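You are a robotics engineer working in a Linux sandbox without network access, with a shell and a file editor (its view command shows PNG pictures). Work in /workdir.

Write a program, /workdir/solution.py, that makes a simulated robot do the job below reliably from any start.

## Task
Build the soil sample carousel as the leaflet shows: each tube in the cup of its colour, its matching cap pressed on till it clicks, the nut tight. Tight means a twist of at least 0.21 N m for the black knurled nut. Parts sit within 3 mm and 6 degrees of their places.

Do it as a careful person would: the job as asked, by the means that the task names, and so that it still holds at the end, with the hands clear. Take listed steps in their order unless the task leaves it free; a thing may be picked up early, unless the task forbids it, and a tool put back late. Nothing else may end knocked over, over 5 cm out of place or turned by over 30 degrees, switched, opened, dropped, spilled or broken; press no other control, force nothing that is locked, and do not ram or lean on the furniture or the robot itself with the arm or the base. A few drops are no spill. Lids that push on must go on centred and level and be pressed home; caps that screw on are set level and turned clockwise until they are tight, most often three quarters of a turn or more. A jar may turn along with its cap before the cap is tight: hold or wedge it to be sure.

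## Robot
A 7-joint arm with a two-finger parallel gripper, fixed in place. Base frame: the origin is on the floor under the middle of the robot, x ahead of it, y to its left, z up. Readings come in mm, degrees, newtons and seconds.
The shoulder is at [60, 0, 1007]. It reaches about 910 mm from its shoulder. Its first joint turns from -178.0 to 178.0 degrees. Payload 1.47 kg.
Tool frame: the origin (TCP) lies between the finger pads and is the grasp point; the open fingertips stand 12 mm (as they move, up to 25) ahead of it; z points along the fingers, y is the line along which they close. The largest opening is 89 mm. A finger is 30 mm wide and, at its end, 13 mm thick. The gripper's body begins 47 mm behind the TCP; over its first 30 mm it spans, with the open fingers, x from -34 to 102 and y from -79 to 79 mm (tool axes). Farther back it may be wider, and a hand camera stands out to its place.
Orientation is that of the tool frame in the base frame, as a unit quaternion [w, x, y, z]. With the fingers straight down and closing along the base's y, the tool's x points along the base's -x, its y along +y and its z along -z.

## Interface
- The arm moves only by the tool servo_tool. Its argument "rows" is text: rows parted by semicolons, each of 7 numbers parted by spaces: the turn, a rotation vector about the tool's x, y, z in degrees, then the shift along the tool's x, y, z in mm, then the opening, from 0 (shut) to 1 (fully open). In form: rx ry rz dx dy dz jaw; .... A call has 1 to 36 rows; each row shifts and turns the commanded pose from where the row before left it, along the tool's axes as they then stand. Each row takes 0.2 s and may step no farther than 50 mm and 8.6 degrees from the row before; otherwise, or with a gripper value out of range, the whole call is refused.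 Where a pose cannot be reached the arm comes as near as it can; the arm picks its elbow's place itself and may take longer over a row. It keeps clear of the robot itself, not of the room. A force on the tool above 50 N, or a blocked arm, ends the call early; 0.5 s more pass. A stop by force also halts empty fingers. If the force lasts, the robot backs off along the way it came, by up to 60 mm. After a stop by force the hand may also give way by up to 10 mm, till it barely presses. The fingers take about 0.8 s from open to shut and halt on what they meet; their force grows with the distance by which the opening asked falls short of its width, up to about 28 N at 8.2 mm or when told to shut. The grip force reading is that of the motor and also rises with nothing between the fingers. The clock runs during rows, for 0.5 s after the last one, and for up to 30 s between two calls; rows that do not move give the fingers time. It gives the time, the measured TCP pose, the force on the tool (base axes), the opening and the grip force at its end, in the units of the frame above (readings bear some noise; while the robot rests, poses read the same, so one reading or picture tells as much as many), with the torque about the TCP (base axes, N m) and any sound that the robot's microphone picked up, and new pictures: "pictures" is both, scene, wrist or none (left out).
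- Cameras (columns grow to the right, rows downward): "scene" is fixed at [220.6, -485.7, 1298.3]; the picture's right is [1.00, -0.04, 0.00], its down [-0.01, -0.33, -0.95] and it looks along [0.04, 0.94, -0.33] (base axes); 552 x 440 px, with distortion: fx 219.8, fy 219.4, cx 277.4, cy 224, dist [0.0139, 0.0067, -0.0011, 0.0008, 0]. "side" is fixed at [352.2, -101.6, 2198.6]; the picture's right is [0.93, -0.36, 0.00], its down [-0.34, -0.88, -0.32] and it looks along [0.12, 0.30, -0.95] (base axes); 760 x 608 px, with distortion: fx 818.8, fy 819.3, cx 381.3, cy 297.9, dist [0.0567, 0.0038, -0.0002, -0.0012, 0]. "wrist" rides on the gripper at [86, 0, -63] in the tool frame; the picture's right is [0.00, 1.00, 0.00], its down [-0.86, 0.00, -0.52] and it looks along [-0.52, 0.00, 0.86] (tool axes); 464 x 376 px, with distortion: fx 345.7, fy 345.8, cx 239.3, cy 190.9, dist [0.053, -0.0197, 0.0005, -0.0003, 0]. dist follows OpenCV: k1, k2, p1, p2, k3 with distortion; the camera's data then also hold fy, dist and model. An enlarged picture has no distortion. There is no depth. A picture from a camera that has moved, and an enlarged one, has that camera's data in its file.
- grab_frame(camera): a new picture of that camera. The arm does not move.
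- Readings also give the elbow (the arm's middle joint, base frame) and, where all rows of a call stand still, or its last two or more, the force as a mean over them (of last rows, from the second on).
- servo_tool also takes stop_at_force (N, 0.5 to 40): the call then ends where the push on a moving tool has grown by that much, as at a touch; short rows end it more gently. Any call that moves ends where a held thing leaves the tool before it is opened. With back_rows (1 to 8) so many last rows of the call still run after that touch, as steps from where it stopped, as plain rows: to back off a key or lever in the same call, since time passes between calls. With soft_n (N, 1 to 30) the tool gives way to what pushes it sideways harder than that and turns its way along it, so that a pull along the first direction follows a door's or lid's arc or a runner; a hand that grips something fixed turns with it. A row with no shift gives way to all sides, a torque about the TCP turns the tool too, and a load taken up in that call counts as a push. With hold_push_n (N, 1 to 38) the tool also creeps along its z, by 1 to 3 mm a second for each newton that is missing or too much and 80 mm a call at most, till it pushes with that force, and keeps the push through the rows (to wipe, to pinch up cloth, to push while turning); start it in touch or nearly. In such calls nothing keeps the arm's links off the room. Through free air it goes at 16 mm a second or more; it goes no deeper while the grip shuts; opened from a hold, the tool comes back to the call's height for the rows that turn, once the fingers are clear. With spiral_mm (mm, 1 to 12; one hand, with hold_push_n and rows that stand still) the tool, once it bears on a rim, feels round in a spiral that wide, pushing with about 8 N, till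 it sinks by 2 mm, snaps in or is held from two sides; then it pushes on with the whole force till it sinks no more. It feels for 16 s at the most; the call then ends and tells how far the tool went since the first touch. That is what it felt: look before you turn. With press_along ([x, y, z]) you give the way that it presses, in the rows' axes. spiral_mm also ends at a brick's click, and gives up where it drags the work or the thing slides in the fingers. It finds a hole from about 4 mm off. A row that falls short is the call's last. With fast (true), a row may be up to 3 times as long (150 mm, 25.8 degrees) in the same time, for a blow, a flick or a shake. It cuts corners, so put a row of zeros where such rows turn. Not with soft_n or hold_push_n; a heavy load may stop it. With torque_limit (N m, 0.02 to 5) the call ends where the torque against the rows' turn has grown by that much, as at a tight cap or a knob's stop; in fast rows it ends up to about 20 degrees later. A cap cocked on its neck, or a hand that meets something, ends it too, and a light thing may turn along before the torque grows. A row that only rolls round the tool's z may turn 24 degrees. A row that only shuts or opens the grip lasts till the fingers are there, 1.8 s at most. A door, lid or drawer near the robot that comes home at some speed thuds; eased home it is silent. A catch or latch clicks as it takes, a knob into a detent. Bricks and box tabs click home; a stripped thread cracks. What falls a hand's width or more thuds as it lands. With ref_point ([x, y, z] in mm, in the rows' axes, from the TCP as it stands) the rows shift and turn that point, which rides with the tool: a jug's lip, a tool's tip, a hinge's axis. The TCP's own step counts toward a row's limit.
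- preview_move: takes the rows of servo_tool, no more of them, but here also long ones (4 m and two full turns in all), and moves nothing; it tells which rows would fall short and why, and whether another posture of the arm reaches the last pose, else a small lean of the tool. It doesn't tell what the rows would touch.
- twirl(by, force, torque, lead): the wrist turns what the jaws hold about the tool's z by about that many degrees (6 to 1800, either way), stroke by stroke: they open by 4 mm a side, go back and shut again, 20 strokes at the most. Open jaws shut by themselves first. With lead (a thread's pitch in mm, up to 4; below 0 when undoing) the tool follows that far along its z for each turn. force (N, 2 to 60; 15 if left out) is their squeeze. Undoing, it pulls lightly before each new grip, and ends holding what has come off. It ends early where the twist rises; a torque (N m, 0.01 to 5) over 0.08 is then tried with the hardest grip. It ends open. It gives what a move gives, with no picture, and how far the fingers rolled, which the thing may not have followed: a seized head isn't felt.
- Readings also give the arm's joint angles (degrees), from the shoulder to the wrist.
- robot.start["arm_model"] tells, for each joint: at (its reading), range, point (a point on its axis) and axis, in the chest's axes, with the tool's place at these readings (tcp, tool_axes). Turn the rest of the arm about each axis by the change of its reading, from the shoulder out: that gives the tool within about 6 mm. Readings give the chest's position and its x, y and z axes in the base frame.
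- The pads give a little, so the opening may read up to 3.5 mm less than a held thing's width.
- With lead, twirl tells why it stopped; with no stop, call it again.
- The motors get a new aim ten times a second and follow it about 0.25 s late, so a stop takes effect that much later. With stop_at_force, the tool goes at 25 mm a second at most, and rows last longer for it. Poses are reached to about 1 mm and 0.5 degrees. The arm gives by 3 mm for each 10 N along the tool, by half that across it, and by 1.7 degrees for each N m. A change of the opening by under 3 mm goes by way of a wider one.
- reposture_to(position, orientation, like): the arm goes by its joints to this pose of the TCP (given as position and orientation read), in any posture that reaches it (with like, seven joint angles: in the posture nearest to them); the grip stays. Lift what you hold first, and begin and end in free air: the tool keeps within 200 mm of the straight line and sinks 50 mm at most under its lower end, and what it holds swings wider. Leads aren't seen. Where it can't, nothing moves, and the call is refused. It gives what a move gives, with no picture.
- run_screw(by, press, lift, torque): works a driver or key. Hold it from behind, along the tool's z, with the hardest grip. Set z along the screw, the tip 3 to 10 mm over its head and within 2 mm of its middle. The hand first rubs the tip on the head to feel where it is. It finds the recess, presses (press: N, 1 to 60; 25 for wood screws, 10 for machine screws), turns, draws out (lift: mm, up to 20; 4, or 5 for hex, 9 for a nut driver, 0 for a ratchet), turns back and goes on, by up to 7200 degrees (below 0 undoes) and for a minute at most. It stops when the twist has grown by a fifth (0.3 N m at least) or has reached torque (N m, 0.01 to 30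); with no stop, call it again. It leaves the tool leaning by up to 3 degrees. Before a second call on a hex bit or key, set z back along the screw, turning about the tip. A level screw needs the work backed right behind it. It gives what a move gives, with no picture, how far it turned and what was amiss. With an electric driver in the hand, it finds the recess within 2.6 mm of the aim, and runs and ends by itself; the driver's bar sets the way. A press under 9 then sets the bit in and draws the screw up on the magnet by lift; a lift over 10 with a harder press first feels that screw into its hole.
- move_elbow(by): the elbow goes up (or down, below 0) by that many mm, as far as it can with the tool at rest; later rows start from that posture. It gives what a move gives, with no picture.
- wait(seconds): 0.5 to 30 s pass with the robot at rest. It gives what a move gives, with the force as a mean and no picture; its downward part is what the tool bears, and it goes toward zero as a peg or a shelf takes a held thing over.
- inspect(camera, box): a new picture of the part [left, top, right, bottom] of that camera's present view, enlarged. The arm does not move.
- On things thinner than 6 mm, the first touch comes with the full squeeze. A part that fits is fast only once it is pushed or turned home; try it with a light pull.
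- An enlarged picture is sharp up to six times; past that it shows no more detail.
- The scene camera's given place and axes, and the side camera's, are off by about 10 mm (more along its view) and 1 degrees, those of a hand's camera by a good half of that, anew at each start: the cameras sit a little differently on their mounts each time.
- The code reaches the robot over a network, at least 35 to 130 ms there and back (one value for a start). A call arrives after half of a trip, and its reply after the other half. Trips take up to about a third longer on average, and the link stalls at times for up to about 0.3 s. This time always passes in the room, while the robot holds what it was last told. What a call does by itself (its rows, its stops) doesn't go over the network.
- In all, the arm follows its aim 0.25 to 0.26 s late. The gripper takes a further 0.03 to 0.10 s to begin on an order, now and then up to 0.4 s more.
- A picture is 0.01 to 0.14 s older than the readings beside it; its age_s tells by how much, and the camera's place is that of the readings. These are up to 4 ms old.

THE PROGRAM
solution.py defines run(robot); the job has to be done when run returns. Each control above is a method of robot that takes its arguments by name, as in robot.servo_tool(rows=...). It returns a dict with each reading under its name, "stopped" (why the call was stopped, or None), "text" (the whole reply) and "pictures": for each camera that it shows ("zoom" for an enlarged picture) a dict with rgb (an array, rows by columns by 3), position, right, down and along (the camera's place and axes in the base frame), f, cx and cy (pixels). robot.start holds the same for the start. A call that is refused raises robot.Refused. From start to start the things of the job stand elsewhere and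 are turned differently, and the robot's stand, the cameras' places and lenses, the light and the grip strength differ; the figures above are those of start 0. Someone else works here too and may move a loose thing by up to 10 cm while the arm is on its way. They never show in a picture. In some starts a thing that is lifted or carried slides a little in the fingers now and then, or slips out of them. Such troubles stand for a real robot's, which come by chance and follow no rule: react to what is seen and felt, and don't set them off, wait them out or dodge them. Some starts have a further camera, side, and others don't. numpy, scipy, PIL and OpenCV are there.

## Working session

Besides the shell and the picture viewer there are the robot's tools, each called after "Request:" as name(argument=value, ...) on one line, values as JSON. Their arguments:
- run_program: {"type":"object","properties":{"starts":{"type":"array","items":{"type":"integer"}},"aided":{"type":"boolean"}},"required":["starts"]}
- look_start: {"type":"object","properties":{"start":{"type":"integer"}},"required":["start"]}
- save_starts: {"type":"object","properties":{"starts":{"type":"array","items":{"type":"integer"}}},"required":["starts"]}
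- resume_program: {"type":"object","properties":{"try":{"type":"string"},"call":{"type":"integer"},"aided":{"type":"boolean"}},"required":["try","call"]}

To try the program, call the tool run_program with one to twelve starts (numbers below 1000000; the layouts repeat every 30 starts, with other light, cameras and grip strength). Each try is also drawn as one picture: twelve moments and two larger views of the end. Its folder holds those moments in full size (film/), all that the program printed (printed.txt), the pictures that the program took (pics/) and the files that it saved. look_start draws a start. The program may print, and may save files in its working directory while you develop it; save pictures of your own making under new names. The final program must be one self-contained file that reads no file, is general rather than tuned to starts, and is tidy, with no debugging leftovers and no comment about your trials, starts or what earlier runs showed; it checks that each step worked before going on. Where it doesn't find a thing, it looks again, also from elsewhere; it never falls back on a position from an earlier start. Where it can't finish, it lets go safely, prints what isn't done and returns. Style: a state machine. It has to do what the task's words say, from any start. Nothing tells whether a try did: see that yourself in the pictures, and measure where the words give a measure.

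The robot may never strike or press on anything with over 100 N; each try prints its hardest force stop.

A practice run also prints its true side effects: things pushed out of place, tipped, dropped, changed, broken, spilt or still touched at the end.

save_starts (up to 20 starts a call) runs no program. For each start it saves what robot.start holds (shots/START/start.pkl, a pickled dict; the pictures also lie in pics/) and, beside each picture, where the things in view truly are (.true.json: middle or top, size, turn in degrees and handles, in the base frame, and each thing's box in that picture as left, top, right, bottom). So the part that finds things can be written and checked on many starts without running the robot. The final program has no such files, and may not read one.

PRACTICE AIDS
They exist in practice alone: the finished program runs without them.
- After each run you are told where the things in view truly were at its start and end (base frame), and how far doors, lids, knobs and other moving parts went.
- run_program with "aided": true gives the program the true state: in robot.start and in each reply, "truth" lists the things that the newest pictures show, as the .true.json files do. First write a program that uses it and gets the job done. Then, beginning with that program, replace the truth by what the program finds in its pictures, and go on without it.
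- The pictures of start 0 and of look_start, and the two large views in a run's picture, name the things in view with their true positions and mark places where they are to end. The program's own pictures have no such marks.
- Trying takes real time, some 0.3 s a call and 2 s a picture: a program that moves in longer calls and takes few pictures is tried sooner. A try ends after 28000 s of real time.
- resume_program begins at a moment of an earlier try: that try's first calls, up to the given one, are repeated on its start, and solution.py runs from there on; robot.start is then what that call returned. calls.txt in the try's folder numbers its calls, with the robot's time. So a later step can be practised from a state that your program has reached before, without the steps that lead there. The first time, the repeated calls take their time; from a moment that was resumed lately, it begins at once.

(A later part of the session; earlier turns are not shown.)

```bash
MOST_FAILURES = 8       # for one part

# Arcs of views: azimuths, the camera's distance and height from the shoulder, heading, tilt.
SWEEPS = [[(range(-65, 100, 20), 500, 180, 100, -5), (range(100, -51, -25), 600, 275, 180, -50)],
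          [(range(125, -50, -20), 540, 180, 265, -5), (range(-75, 130, 25), 400, 190, 180, -31)]]

# Views of the base: heading against its azimuth, tilt, and the TCP's height over the spindle.
CALIBRATION = [(45, 0, 60), (70, 20, 90), (110, -30, 80), (135, 0, 60), (180, -38, 90), (180, 15, 150),
               (225, 0, 60), (250, -30, 130), (290, 20, 90), (315, 0, 60)]


class State(Enum):
    SURVEY = auto()
    CALIBRATE = auto()
    TAKE_STOCK = auto()
    CHOOSE = auto()
    SEARCH = auto()
    APPROACH = auto()
    GRASP = auto()
    SET_DOWN = auto()
    CARRY = auto()
    ALIGN = auto()
    INSERT = auto()
    TIGHTEN = auto()
    RELEASE = auto()
    CHECK = auto()
    RECOVER = auto()
    FINISH = auto()
    ABANDON = auto()
    END = auto()


class Job:
    """Each state is the method of its name, and gives the next state."""

    def __init__(self, robot):
        self.robot, self.arm = robot, Arm(robot)
        self.camera = Camera(robot.start["pictures"]["wrist"], self.arm.measured)
        self.scene = Scene(self.arm.shoulder)
        self.planner = Planner(self.arm, self.scene)
        self.sweeps, self.views, self.depths = 0, [], []
        self.calibrated, self.setbacks = False, 0
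        self.part = self.errand = self.berth = self.last_seen = None
        self.holding = False

    def run(self):
        state = State.SURVEY
        while state is not State.END:
            try:
                state = getattr(self, state.name.lower())()
            except (Trouble, self.robot.Refused) as trouble:
                print(f"{state.name.lower()}: {trouble}")
                state = State.RECOVER
            except GiveUp as reason:
                print(f"giving up: {reason}")
                state = State.ABANDON

    # -- helpers ----------------------------------------------------------------------------

    def look(self):
        self.arm.settle()
        picture = self.robot.inspect(camera="wrist", box=self.camera.box)["pictures"]["zoom"]
        return View(picture, self.camera, self.arm.measured, self.arm.opening)

    def cloud(self):
        return np.vstack([apply(view.pose, points) for view, points in self.depths])

    def gripping(self):
        return self.arm.jaw == 0 and -5 < self.arm.opening - self.part.shape.grip_width < 3

    def ensure(self, arrived):
        """After a move: the load has to be there still, and the hand where it was sent."""
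        if self.holding and not self.gripping():
            self.holding, self.part.pose = False, None
            self.last_seen = self.arm.measured[:3, 3]
            raise Trouble(f"the {self.part.name} slipped out of the fingers")
        if not arrived:
            raise Trouble(f"a move ended early ({self.arm.reply['stopped']})")

    def travel(self, goal):
        load = (self.part, self.errand.hold) if self.holding else ()
        across, down = self.planner.route(goal, self.arm.opening, *load)
        self.ensure(self.arm.follow(across))
        self.arm.swing(across[-1])
        self.ensure(self.arm.follow(down) if norm(down[-1] - across[-1]) > 0.01 else True)

    def rise(self, height):
        """Goes straight up, as far towards a height as the arm reaches."""
        goals = [raised(self.arm.hand, by) for by in np.linspace(max(height - self.arm.hand[2], 0), 0, 8)]
        self.ensure(self.arm.line(next((goal for goal in goals if self.arm.ease(goal) > -4), goals[-1])))

    def look_about(self, point, distance, count):
        views = []
        for hand in self.planner.vantages(self.camera, point, distance, count):
            self.travel(hand)
            views.append(self.look())
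        return views

    def see_hold(self, view):
        """Fits the part between the fingers, which centre it; False if it does not show there."""
        shape, hold = self.part.shape, self.errand.hold
        axis, closing = view.tool[:3, :3] @ hold[:3, 2], view.tool[:3, 1]
        axes = np.stack([np.cross(closing, axis), closing, axis], 1)
        sightings = []
        for slack, reaches in (((1, 0.1, 0.3, 0, 0.5, 2), (1.5, 1, 0.7)), ((5, 0.3, 5, 0, 8, 8), (6, 4, 2, 1, 0.7))):
            pose = adjust(shape, view.tool @ hold, [view], slack, axes=axes, reaches=reaches)
            sightings.append(judge(shape, pose, [view]))
        steady, slid = sightings
        sighting = slid if slid.edges > steady.edges + 0.04 else steady
        if sighting.good:
            self.errand.hold = np.linalg.inv(view.tool) @ sighting.pose
        return sighting.good

    def see_fitted(self, part, views, others):
        """Fits a part about its place on the carousel."""
        guess = part.pose if part.fitted else self.scene.place_of(part)
        off_axis = part.seat[:2, 3].any()
        slack = (2, 2, 1.5, 2, 2, 0) if off_axis else (0.4, 0.4, 2, 0, 0, 3)
        return judge(part.shape, adjust(part.shape, guess, views, slack, others, reaches=(3, 2, 1, 0.7)), views, others)

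    def height_left(self):
        """How far the held part is above where it is to be let go."""
        return self.arm.measured[2, 3] - self.berth[2]

    # -- states -----------------------------------------------------------------------------

    def survey(self):
        """Takes pairs of pictures all over the table."""
        if self.sweeps == 6:
            raise GiveUp("not everything can be found")
        arm, arcs = self.arm, SWEEPS[self.sweeps % len(SWEEPS)]
        hands = [self.camera.hand_at(arm.shoulder + reach * towards(azimuth) + height * UP, azimuth + heading, tilt)
                 for azimuths, reach, height, heading, tilt in arcs for azimuth in azimuths]
        self.sweeps, self.views, self.depths = self.sweeps + 1, [], []
        arm.set_opening(FULL_OPENING)
        if self.calibrated:
            self.travel(hands[0])
        for hand in hands:
            if arm.swing(hand):
                first = self.look()
                self.ensure(arm.line(np.r_[hand[:3] + 60 * tool_axes(hand)[:, 1], hand[3:]]))
                self.views += [first, self.look()]
                self.depths.append((first, depth_points(*self.views[-2:])))
        return State.TAKE_STOCK if self.calibrated else State.CALIBRATE

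    def calibrate(self):
        """Finds the base, and looks at it from all sides to learn how the camera sits."""
        scene, mount = self.scene, self.camera.mount
        scene.find_base(self.views[::2], self.cloud())
        if scene.base.pose is None:
            return State.SURVEY
        scene.map_clutter(self.cloud())
        tip, views = apply(scene.base.pose, SPINDLE_TIP * UP), []
        for heading, tilt, height in CALIBRATION:
            heading += bearing(tip - scene.shoulder)
            hand = self.camera.hand_facing(tip - 70 * UP, (height + 140) / np.cos(np.radians(tilt + 31)), heading, tilt)
            hand = np.r_[tip + height * UP, heading, 0] if tilt == 0 else hand
            if self.arm.ease(hand) > 0 and self.planner.clearance(hand[None], FULL_OPENING, scene.obstacles()) > 30:
                self.travel(hand)
                views.append(self.look())
        sighting = scene.calibrate(views + showing(self.views[::2], scene.base.pose[:3, 3]))
        if sighting.edges < 0.65 or sighting.mark < 0.5:
            print("the base does not show clearly")
            self.camera.mount = mount
            return State.SURVEY
        scene.learn_ground(self.views)
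        self.calibrated = True
        return State.TAKE_STOCK

    def take_stock(self):
        """Finds the loose parts, the clutter and the bare table in the survey."""
        scene = self.scene
        loose = [part for part in scene.parts if not part.fitted]
        for part in loose:
            part.pose = None
        for part in sorted(loose, key=lambda part: ("tube" in part.name, -part.shape.radius)):
            part.pose = scene.find(part, self.views)
        scene.map_clutter(self.cloud())
        scene.map_table(self.views)
        return State.SURVEY if any(part.pose is None for part in loose) else State.CHOOSE

    def choose(self):
        """First stands up and clears away what needs it; then takes the parts in their order."""
        loose = [part for part in self.scene.parts if not part.fitted]
        if not loose:
            return State.FINISH
        lost = [part for part in loose if part.pose is None]
        if lost:
            self.part = lost[0]
            return State.SEARCH
        early = []
        if not self.scene.named("cup plate").fitted:
            early = [part for part in loose[1:] if posture_of(part.pose) != STANDING or self.planner.hemmed_in(part)]
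        for self.part in sorted(early, key=lambda part: (part.failures, -apply(part.pose, part.shape.hull)[:, 2].max())):
            try:
                self.errand = self.planner.errand(self.part, shift=True)
                return State.APPROACH
            except Trouble:
                continue
        self.part = loose[0]
        self.errand = self.planner.errand(self.part, shift=False)
        return State.APPROACH

    def search(self):
        """Looks about where a part was last, and then all over the table."""
        scene, part = self.scene, self.part
        self.arm.set_opening(FULL_OPENING)
        views = self.look_about(np.r_[self.last_seen[:2], scene.table + 20], 340, 3)
        part.pose = scene.find(part, views) if views else None
        return State.SURVEY if part.pose is None else State.CHOOSE

    def approach(self):
        """Hovers over the part and sees whether it is still there."""
        errand, part = self.errand, self.part
        hover = raised(errand.pick, HOVER)
        self.travel(np.r_[hover[:4], max(hover[4], -35)])
        self.arm.set_opening(part.shape.grip_width + 40)
        before, sighting = part.pose, self.scene.sight(part, part.pose, [self.look()])
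        self.last_seen = before[:3, 3]
        if not sighting.good:
            part.pose = None
            raise Trouble(f"the {part.name} is not where it was")
        part.pose = sighting.pose
        turned = abs(wrap(yaw_of(before) - yaw_of(part.pose))) * (part.shape.symmetry > 0)
        if norm(part.pose[:3, 3] - before[:3, 3]) > 4 or part.pose[:3, 2] @ before[:3, 2] < 0.997 or turned > 6:
            return State.CHOOSE
        errand.pick[:3] += apply(part.pose @ np.linalg.inv(before), errand.pick[:3]) - errand.pick[:3]
        return State.GRASP

    def grasp(self):
        arm, errand, part = self.arm, self.errand, self.part
        arm.set_opening(part.shape.grip_width + GRIP_PLAY)
        self.ensure(arm.line(raised(errand.pick, HOVER)))
        part.failed_grasps.append(errand.pick)
        arm.feel(errand.pick, 4)
        if arm.measured[2, 3] > errand.pick[2] + 2.5:
            part.pose = None
            raise Trouble(f"the hand met something on its way down to the {part.name}")
        arm.set_opening(0)
        if not self.gripping():
            part.pose = None
            raise Trouble(f"the fingers did not close on the {part.name}")
        part.failed_grasps.pop()
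        errand.hold = np.linalg.inv(arm.measured) @ part.pose
        errand.hold[1, 3] = 0
        self.holding = True
        self.rise(errand.pick[2] + HOVER)
        return State.CARRY if errand.spot is None else State.SET_DOWN

    def set_down(self):
        """Puts the part on a free spot of the table."""
        arm, errand, part = self.arm, self.errand, self.part
        if errand.spot is None and not self.planner.find_spot(errand):
            raise GiveUp(f"there is no free spot for the {part.name}")
        self.travel(raised(self.planner.setting_down(errand, errand.spot, [errand.heading])[0], HOVER))
        self.see_hold(self.look())
        hand = self.planner.setting_down(errand, errand.spot, [errand.heading])[0]
        self.ensure(arm.line(raised(hand, HOVER - 10)))
        arm.feel(raised(hand, -4), 3)
        self.ensure(True)
        if arm.measured[2, 3] > hand[2] + 8:
            part.failed_spots.append(errand.spot)
            errand.spot = None
            raise Trouble("the spot is not free")
        origin = apply(arm.measured, errand.hold[:3, 3])
        part.pose = tool_frame(hand) @ errand.hold
        part.pose[:2, 3] = origin[:2]
        part.pose = levelled(part.pose)
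        part.trips += 1
        arm.set_opening(part.shape.grip_width + GRIP_PLAY)
        self.holding = False
        self.rise(hand[2] + HOVER)
        if part.trips > MOST_FAILURES:
            raise GiveUp(f"the {part.name} cannot be brought within reach")
        return State.CHOOSE

    def entry_height(self):
        """How far above its place a part is free of all that it goes over or into."""
        if "cap" in self.part.name:
            return 50.0
        return 60.0 if "tube" in self.part.name else SPINDLE_TIP + 12 - self.part.seat[2, 3]

    def carry(self):
        self.berth = self.planner.berth(self.part, self.errand.hold)
        self.travel(raised(self.berth, self.entry_height()))
        return State.ALIGN

    def align(self):
        """Sees how the part sits in the fingers and where its place truly is, and lines them up."""
        scene, part, view = self.scene, self.part, self.look()
        self.ensure(True)
        if not self.see_hold(view):
            raise Trouble(f"the {part.name} does not show well between the fingers")
        place = scene.place_of(part)
        if part.seat[:2, 3].any():
            below = scene.named(part.name.replace("cap", "tube") if "cap" in part.name else "guide plate")
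            sighting = self.see_fitted(below, [view], [*scene.others(part, below), (part.shape, view.tool @ self.errand.hold)])
            if sighting.good:
                below.pose = sighting.pose
            mouth = below.shape.height * UP if "cap" in part.name else np.r_[part.seat[:2, 3], 0]
            place[:2, 3] = apply(below.pose, mouth)[:2]
        hands = self.planner.berths(part, self.errand.hold, place)
        self.berth = hands[abs(wrap(hands[:, 3] - self.berth[3])).argmin()]
        self.ensure(self.arm.line(raised(self.berth, self.entry_height() - (30 if "cap" in part.name else 4))))
        return State.INSERT

    def insert(self):
        """Lowers the part into its place, feeling for the way in if it catches."""
        arm, part = self.arm, self.part
        if part.name == "nut":
            self.berth = raised(self.berth, THREAD_LENGTH)
        lowest = self.scene.table + SPINDLE_TIP - PALM + 4
        bears = part.seat[:2, 3].any() or self.berth[2] > lowest
        if not bears:
            self.berth[2] = lowest
        arm.heard = ""

        def home():
            self.ensure(True)
            return self.height_left() < 2.5 and ("cap" not in part.name or "snap" in arm.heard)

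        arm.feel(raised(self.berth, -3 * bears), 4)
        if not home():
            arm.press(12 if "cap" in part.name else 7, spiral_mm=3)
        if not home() and part.shape.symmetry:
            arm.press(6, turns=[1] * 6 + [-1] * 12 + [1] * 6)
        if not home():
            raise Trouble(f"the {part.name} stops {self.height_left():.0f} mm short of its place")
        if "cap" in part.name:
            arm.feel(raised(arm.hand, -10), 8)
        return State.TIGHTEN if part.name == "nut" else State.RELEASE

    def tighten(self):
        """Runs the nut down, and then measures the twist that it bears."""
        arm = self.arm
        self.holding, self.part.pose = False, None
        self.last_seen = self.berth[:3]
        for _ in range(6):
            arm.call("twirl", by=1080, force=15, torque=NUT_TWIST, lead=THREAD_PITCH)
            arm.aim = arm.measured
            if not arm.reply["stopped"]:
                continue
            arm.set_opening(0)
            if not self.gripping():
                raise Trouble("the nut left the spindle")
            twists = []
            while len(twists) < 16 and min(twists[-2:] if len(twists) > 1 else [0]) < NUT_TWIST:
                arm.run_rows([[0, 0, 1.0, 0, 0, 0]])
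                twists.append(arm.reply["wrist_torque"][2])
            arm.aim = arm.measured
            if np.sort(twists)[-2:].mean() > 0.9 * NUT_TWIST:
                return State.RELEASE
        raise Trouble("the nut does not get tight")

    def release(self):
        self.arm.set_opening(self.part.shape.grip_width + GRIP_PLAY)
        self.holding = False
        self.part.pose = self.scene.place_of(self.part)
        self.rise(self.scene.table + SPINDLE_TIP + 50)
        return State.CHECK

    def check(self):
        """Sees whether the part sits in its place."""
        scene, part = self.scene, self.part
        place, others = scene.place_of(part), scene.others(part)
        self.arm.set_opening(FULL_OPENING)
        views = [self.look()]
        for again in (True, False):
            sighting = self.see_fitted(part, views, others)
            if sighting.good and seated(part.shape, sighting.pose, place):
                part.pose, part.fitted = sighting.pose, True
                return State.CHOOSE
            if again:
                views += self.look_about(part.shape.middle(place), 230, 2)
        part.pose, self.last_seen = None, place[:3, 3]
        raise Trouble(f"the {part.name} does not sit in its place")

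    def recover(self):
        """Gets clear; a part that is still held is tried again, or set down for a new grip."""
        self.setbacks += 1
        if self.part is not None:
            self.part.failures += 1
        if self.setbacks > 5 * MOST_FAILURES or (self.part is not None and self.part.failures > MOST_FAILURES):
            raise GiveUp("too much has gone wrong")
        if not self.calibrated:
            return State.SURVEY
        if not self.holding and self.arm.opening < self.part.shape.grip_width + 5:
            self.arm.set_opening(self.part.shape.grip_width + GRIP_PLAY)
        self.rise(self.scene.table + SPINDLE_TIP + 120 if norm(self.arm.hand[:2] - self.scene.spindle) < 70
                  else self.scene.table + 170)
        if not self.holding:
            return State.CHOOSE
        return State.CARRY if self.errand.spot is None and self.part.failures % 3 else State.SET_DOWN

    def finish(self):
        self.rise(self.scene.table + 350)
        print("The carousel is built.")
        return State.END

    def abandon(self):
        print("Not done:", ", ".join(part.name for part in self.scene.parts if not part.fitted))
        return State.END


def run(robot):
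    Job(robot).run()
EOF
python3 - <<'EOF'
from ed import *
sub('a','''def raised(hand, by):''','''def levelled(pose):
    """A pose with its axis set exactly upright, level or upside down, whichever is nearest."""
    axis = pose[:3, 2]
    exact = UP * np.sign(axis[2]) if abs(axis[2]) > 0.7 else unit(axis * [1, 1, 0])
    return frame(pose[:3, 3], Rotation.align_vectors([exact], [axis])[0].as_matrix() @ pose[:3, :3])


def raised(hand, by):''')
sub('c','''    failed_grasps: list = field(default_factory=list)
''','''    trips: int = 0
    failed_grasps: list = field(default_factory=list)
    failed_spots: list = field(default_factory=list)
''')
sub('f','behind(apply_each(hands, camera.mount[:3, 3]), point + 20 * UP, [(self.scene.base.shape, self.scene.base.pose)])','behind(hands[:, :3] + tool_axes(hands) @ camera.mount[:3, 3], point + 20 * UP,\n                              [(self.scene.base.shape, self.scene.base.pose)])')
sub('e','''    def find_base(''','''    def carousel(self):
        """Points of the carousel as it will be."""
        return np.vstack([apply(self.base.pose, self.base.shape.hull),
                          *(apply(self.place_of(part), part.shape.hull) for part in self.parts)])

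    def find_base(''')
sub('e','''    def map_clutter(''','''    def find(self, part, views):
        """Where a loose part is, or None: the likely ways to rest are tried first."""
        usual = (STANDING, LYING) if "tube" in part.name else (STANDING,)
        sightings = []
        for levels, postures in (((0,), usual), ((0,), (LYING,)), ((25, 50), (STANDING, LYING))):
            if set(postures) & set(part.shape.postures):
                sightings += [sighting for sighting in self.search(part, views, levels, postures) if sighting.good]
            if any(sighting.merit > 1.35 for sighting in sightings):
                break
        return max(sightings, key=lambda sighting: sighting.merit).pose if sightings else None

    def map_clutter(''')
sub('e','product(views[::2], levels,','product(views[::1 + (len(views) > 8)], levels,')
sub('e','''

class Scene:''','''

def seated(shape, pose, place):
    """Whether a part is where it belongs."""
    turned = abs(wrap(yaw_of(pose) - yaw_of(place))) * (shape.symmetry > 0)
    off = shape.middle(pose) - shape.middle(place)
    return norm(off[:2]) < 3.5 and abs(off[2]) < 2 and turned < 5 and lean_of(pose) < 5


class Scene:''')
EOF
cat > zdev.py <<'EOF'


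# ======================= development aids (never part of the final build) =======================
import pickle as _pk, time as _tm, traceback as _tb
_LOG=[]; _JOB=[None]; _T0=_tm.time(); _TRUTH={}
def _short(n): return {'brass collar':'collar','white cup plate':'cup plate','grey guide plate':'guide plate','orange star keeper':'star','black knurled nut':'nut'}.get(n,n.replace(' sample tube',' tube').replace(' tube cap',' cap'))
_F=[None]
def _say(*a):
    if _F[0] is None: _F[0]=open('trace.txt','w')
    print(*a,file=_F[0],flush=True)
def _r(x,n=1): return np.round(np.asarray(x,float),n).tolist()
def _snapshot(j):
    sc=j.scene; e=j.errand
    return dict(mount=j.camera.mount,ground=j.camera.ground,base=sc.base.pose,parts=[(p.pose if p.pose is None else p.pose.copy(),p.fitted) for p in sc.parts],part=j.part and j.part.name,hold=e and e.hold.copy(),holding=j.holding,clock=j.arm.reply['clock'])
def _look(self):
    self.arm.settle(); r=self.robot.inspect(camera='wrist',box=self.camera.box); pic=r['pictures']['zoom']
    T={_short(t['name']):t for t in r.get('truth') or []}; _TRUTH.clear(); _TRUTH.update(T)
    _LOG.append(dict(state=self.state_name,pic={k:v for k,v in pic.items() if k!='rgb'},png=cv2.imencode('.png',pic['rgb'])[1],tool=self.arm.measured,op=self.arm.opening,truth=T,**_snapshot(self)))
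    v=View(pic,self.camera,self.arm.measured,self.arm.opening); v.n=len(_LOG)-1; return v
Job.look=_look
def _wrap_state(name):
    f=getattr(Job,name)
    def g(self):
        self.state_name=name; t=_tm.process_time(); n=len(_LOG); res=None
        try:
            res=f(self); return res
        except Exception as ex:
            res=ex; raise
        finally:
            a=self.arm; e=self.errand; x=''
            if name=='choose' and res==State.APPROACH: x='pick %s m%.1f %s'%(_r(e.pick,0),e.merit,'' if e.spot is None else 'spot %s slant %d h%d'%(_r(e.spot,0),e.slant,e.heading))
            if name=='calibrate' and self.scene.base.pose is not None: x='base %s %.2f mount %s'%(_r(self.scene.base.pose[:3,3],2),yaw_of(self.scene.base.pose),_r(self.camera.mount[:3,3],2))
            if name in('insert','tighten'): x='left %.1f heard %s'%(self.height_left(),a.heard[:40])
            if name=='grasp': x='op %.1f f%.0f'%(a.opening,a.reply['finger_force'])
            if name=='take_stock':
                x='missing %s clutter %d'%([p.name for p in self.scene.parts if p.pose is None],len(self.scene.clutter)); _pk.dump((self.scene.clutter,self.scene.floor_space),open('map.pkl','wb'))
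            if name=='check' and self.part.pose is not None: x='off %s yaw %.1f lean %.1f'%(_r(self.part.shape.middle(self.part.pose)-self.part.shape.middle(self.scene.place_of(self.part))),wrap(yaw_of(self.part.pose)-yaw_of(self.scene.base.pose)),lean_of(self.part.pose))
            _say('%4.0f c%d v%d %-9s %-11s cpu%.1f %s%s'%(a.reply['clock'],_CALLS[0],n,name,self.part.name if self.part else '',_tm.process_time()-t,x,'' if isinstance(res,State) else ' !! %r'%res))
    setattr(Job,name,g)
for _s in State:
    if _s is not State.END: _wrap_state(_s.name.lower())
_sight=Scene.sight
def _sight2(self,part,guess,views):
    s=_sight(self,part,guess,views)
    if _JOB[0].state_name=='approach':
        t=_TRUTH.get(part.name); _say('       sight e%.2f c%.2f n%d mark%.1f moved %s lean %.0f'%(s.edges,s.colour,s.count,s.mark,_r(s.pose[:3,3]-guess[:3,3]),lean_of(s.pose)),'err %s %.0f'%(_r(part.shape.middle(s.pose)-t['centre']),wrap(yaw_of(s.pose)-t['yaw']) if part.shape.symmetry else 0) if t else '')
    return s
Scene.sight=_sight2
_sh=Job.see_hold
def _sh2(self,view):
    h=self.errand.hold; ok=_sh(self,view); g=self.errand.hold; sh=self.part.shape; t=_TRUTH.get(self.part.name); s=judge(sh,view.tool@g,[view])
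    _say('       hold ok=%s e%.2f c%.2f d%s rot%s'%(ok,s.edges,s.colour,_r(sh.middle(g)-sh.middle(h),2),_r(Rotation.from_matrix(g[:3,:3]@h[:3,:3].T).as_rotvec(degrees=True))),'err %s tilt %s'%(_r(sh.middle(view.tool@g)-t['centre']),t['tilt']) if t else '')
    return ok
Job.see_hold=_sh2
_sf=Job.see_fitted
def _sf2(self,part,views,others):
    s=_sf(self,part,views,others); _say('       fitted %s e%.2f c%.2f n%d off %s'%(part.name,s.edges,s.colour,s.count,_r(part.shape.middle(s.pose)-part.shape.middle(self.scene.place_of(part))))); return s
Job.see_fitted=_sf2
_cal=Scene.calibrate
def _cal2(self,views):
    s=_cal(self,views); _say('       cal views %d e%.2f mark %.1f'%(len(views),s.edges,s.mark)); return s
Scene.calibrate=_cal2
_press=Arm.press
def _press2(self,force,*a,**k):
    p=self.measured[:3,3]; l=_JOB[0].height_left(); _press(self,force,*a,**k); _say('       PRESS at left %.1f %s %s went %s: %s'%(l,force,list(k),_r(self.measured[:3,3]-p),(self.reply['stopped'] or '')[:70]))
Arm.press=_press2
_CALLS=[0]
class _Robot:
    def __init__(s,r): s.r=r; s.start=r.start; s.Refused=r.Refused
    def __getattr__(s,n):
        def f(**k):
            _CALLS[0]+=1; r=getattr(s.r,n)(**k)
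            st=r.get('stopped')
            if r.get('heard') and 'snap' not in str(r['heard']): _say('       HEARD',r['heard'])
            if (st and 'as much as was asked' not in st and 'spiral_mm' not in k) or 'out of reach' in r['text']: _say('       STOP',n,(st or r['text'][-200:])[:160],r.get('position'))
            if n=='twirl': _say('       twirl',r.get('fingers rolled'),r['position'],r['wrist_torque'])
            return r
        return f
def run(robot):
    j=_JOB[0]=Job(_Robot(robot))
    try: j.run()
    except Exception: _say(_tb.format_exc()); print(_tb.format_exc()[-900:])
    finally: _pk.dump(dict(log=_LOG,end=_snapshot(j),start={k:v for k,v in robot.start.items() if k!='pictures'},wrist=robot.start['pictures']['wrist']),open('log.pkl','wb')); _say('real %.0f cpu %.0f'%(_tm.time()-_T0,_tm.process_time()))
EOF
cat > build.sh <<'EOF'
#!/bin/sh
# build.sh [dev] [extra files]
cd /workdir/dev; cat [a-z]_*.py > ../solution.py; if [ "$1" = dev ]; then shift; cat zdev.py "$@" >> ../solution.py; fi; python3 -m py_compile ../solution.py; rm -rf ../__pycache__; wc -l ../solution.py
EOF
chmod +x build.sh; ./build.sh dev
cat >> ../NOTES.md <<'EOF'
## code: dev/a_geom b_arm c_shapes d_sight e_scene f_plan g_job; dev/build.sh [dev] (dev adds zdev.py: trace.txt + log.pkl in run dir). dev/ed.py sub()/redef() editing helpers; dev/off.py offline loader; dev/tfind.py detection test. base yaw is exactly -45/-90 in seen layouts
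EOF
cat > tplan.py <<'EOF'
from off import *
import multiprocessing as mp
class A(Arm):
    def __init__(s): s.shoulder=np.array([60,0,1007.]); s.aim=tool_frame([400,200,1100,200,0])
def one(n):
    cam,V,sc=calibrated(n); T=truth(n); arm=A(); pl=Planner(arm,sc); P=pickle.load(open('/tmp/parts%d.pkl'%n,'rb'))
    for p,q in zip(sc.parts,P):
        t=T.get(p.name); p.pose=q if not t or t['tilt']>5 or p.name=='star' else upright([*t['centre'][:2],t['foot_top_z'][0]],t['yaw'])
    X=np.vstack([apply(a.pose,depth_points(a,b)) for a,b in zip(V[::2],V[1::2])]); sc.map_clutter(X); sc.map_table(V)
    m=np.zeros((500,400,3),np.uint8); px=lambda X:(((1100-X[:,1])/4).astype(int).clip(0,499),((X[:,0]+400)/4).astype(int).clip(0,399))
    m[px(sc.floor_space)]=90; m[px(sc.obstacles())]=(0,200,0); m[px(sc.clutter)]=(255,0,0); out=[]; t0=time.time()
    j=Job.__new__(Job); j.scene,j.planner,j.arm=sc,pl,arm
    for k in range(40):
        try:
            if j.choose()==State.FINISH: break
            e=j.errand; p=e.part; pl.route(raised(e.pick,90),40); arm.aim=tool_frame(raised(e.pick,90))
            if e.spot is None:
                b=pl.berth(p,e.hold); g=raised(b,j.entry_height()); pl.route(g,30,p,e.hold); arm.aim=tool_frame(np.r_[g[:2],973,g[3:]]); p.pose=sc.place_of(p); p.fitted=True
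                if e.merit<7: out.append('%s m%.0f'%(p.name,e.merit))
            else:
                h=pl.setting_down(e,e.spot,[e.heading])[0]; pl.route(raised(h,90),30,p,e.hold); arm.aim=tool_frame(raised(h,90)); p.pose=levelled(tool_frame(h)@e.hold)
                out.append('>%s t%d/%d m%.0f'%(p.name,e.pick[4],h[4],e.merit)); a,b=px(np.array([e.pick[:2],e.spot])); cv2.arrowedLine(m,(b[0],a[0]),(b[1],a[1]),(255,255,0),1)
        except Trouble as ex: out.append('TROUBLE %s %s'%(j.part.name,ex)); break
    print(n,'%.0fs'%(time.time()-t0),'; '.join(out),flush=True); return m[50:430,50:]
if __name__=='__main__':
    S=[int(a) for a in sys.argv[1:]] or STARTS
    with mp.Pool(2) as p: R=p.map(one,S,1)
    sheet(R,5,size=(320,348),labels=S)
EOF
export OMP_NUM_THREADS=1 OPENBLAS_NUM_THREADS=1; timeout 560 python3 tplan.py 0 11
```

```text
1830 ../solution.py
0 30s >yellow tube t20/20 m13; >guide plate t-10/-10 m13; >yellow cap t-20/-20 m12; >purple cap t0/0 m13; >red cap t-10/-10 m11; >star t-34/-34 m11
11 34s >purple tube t20/20 m10; >red tube t0/0 m13; >blue tube t-10/-2 m9; >blue tube t20/-70 m12; >nut t0/0 m12; >blue cap t0/0 m11; >green tube t-10/-10 m11
```

```bash
cd /workdir && wc -l dev/*.py && cat dev/build.sh && cat dev/ed.py
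```

```text
   124 dev/a_geom.py
   136 dev/b_arm.py
   245 dev/c_shapes.py
   382 dev/d_sight.py
   178 dev/e_scene.py
    15 dev/ed.py
   267 dev/f_plan.py
   415 dev/g_job.py
    73 dev/meas.py
    46 dev/meas2.py
    76 dev/mini.py
    31 dev/off.py
    10 dev/sheet.py
    10 dev/t.py
    19 dev/tfind.py
    28 dev/tplan.py
    32 dev/x1.py
    83 dev/zdev.py
  2170 total
#!/bin/sh
# build.sh [dev] [extra files]
cd /workdir/dev; cat [a-z]_*.py > ../solution.py; if [ "$1" = dev ]; then shift; cat zdev.py "$@" >> ../solution.py; fi; python3 -m py_compile ../solution.py; rm -rf ../__pycache__; wc -l ../solution.py
import re,glob
def sub(mod,old,new,count=1):
    p=glob.glob('/workdir/dev/%s_*.py'%mod)[0]; s=open(p).read()
    assert s.count(old)>=1,('missing',old[:70]); assert count!=1 or s.count(old)==1,('many',old[:70])
    open(p,'w').write(s.replace(old,new))
def redef(mod,name,new):
    """replace a def/class (with decorators) by name; name may be Class.method"""
    import ast
    p=glob.glob('/workdir/dev/%s_*.py'%mod)[0]; s=open(p).read(); L=s.split('\n'); node=ast.parse(s)
    for n in name.split('.'): node=next(x for x in node.body if getattr(x,'name',None)==n)
    a=min([node.lineno]+[d.lineno for d in node.decorator_list])-1; b=node.end_lineno
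    if not new.strip():
        while a>0 and not L[a-1].strip(): a-=1
    L[a:b]=new.strip('\n').split('\n') if new.strip() else []
    open(p,'w').write('\n'.join(L))
```

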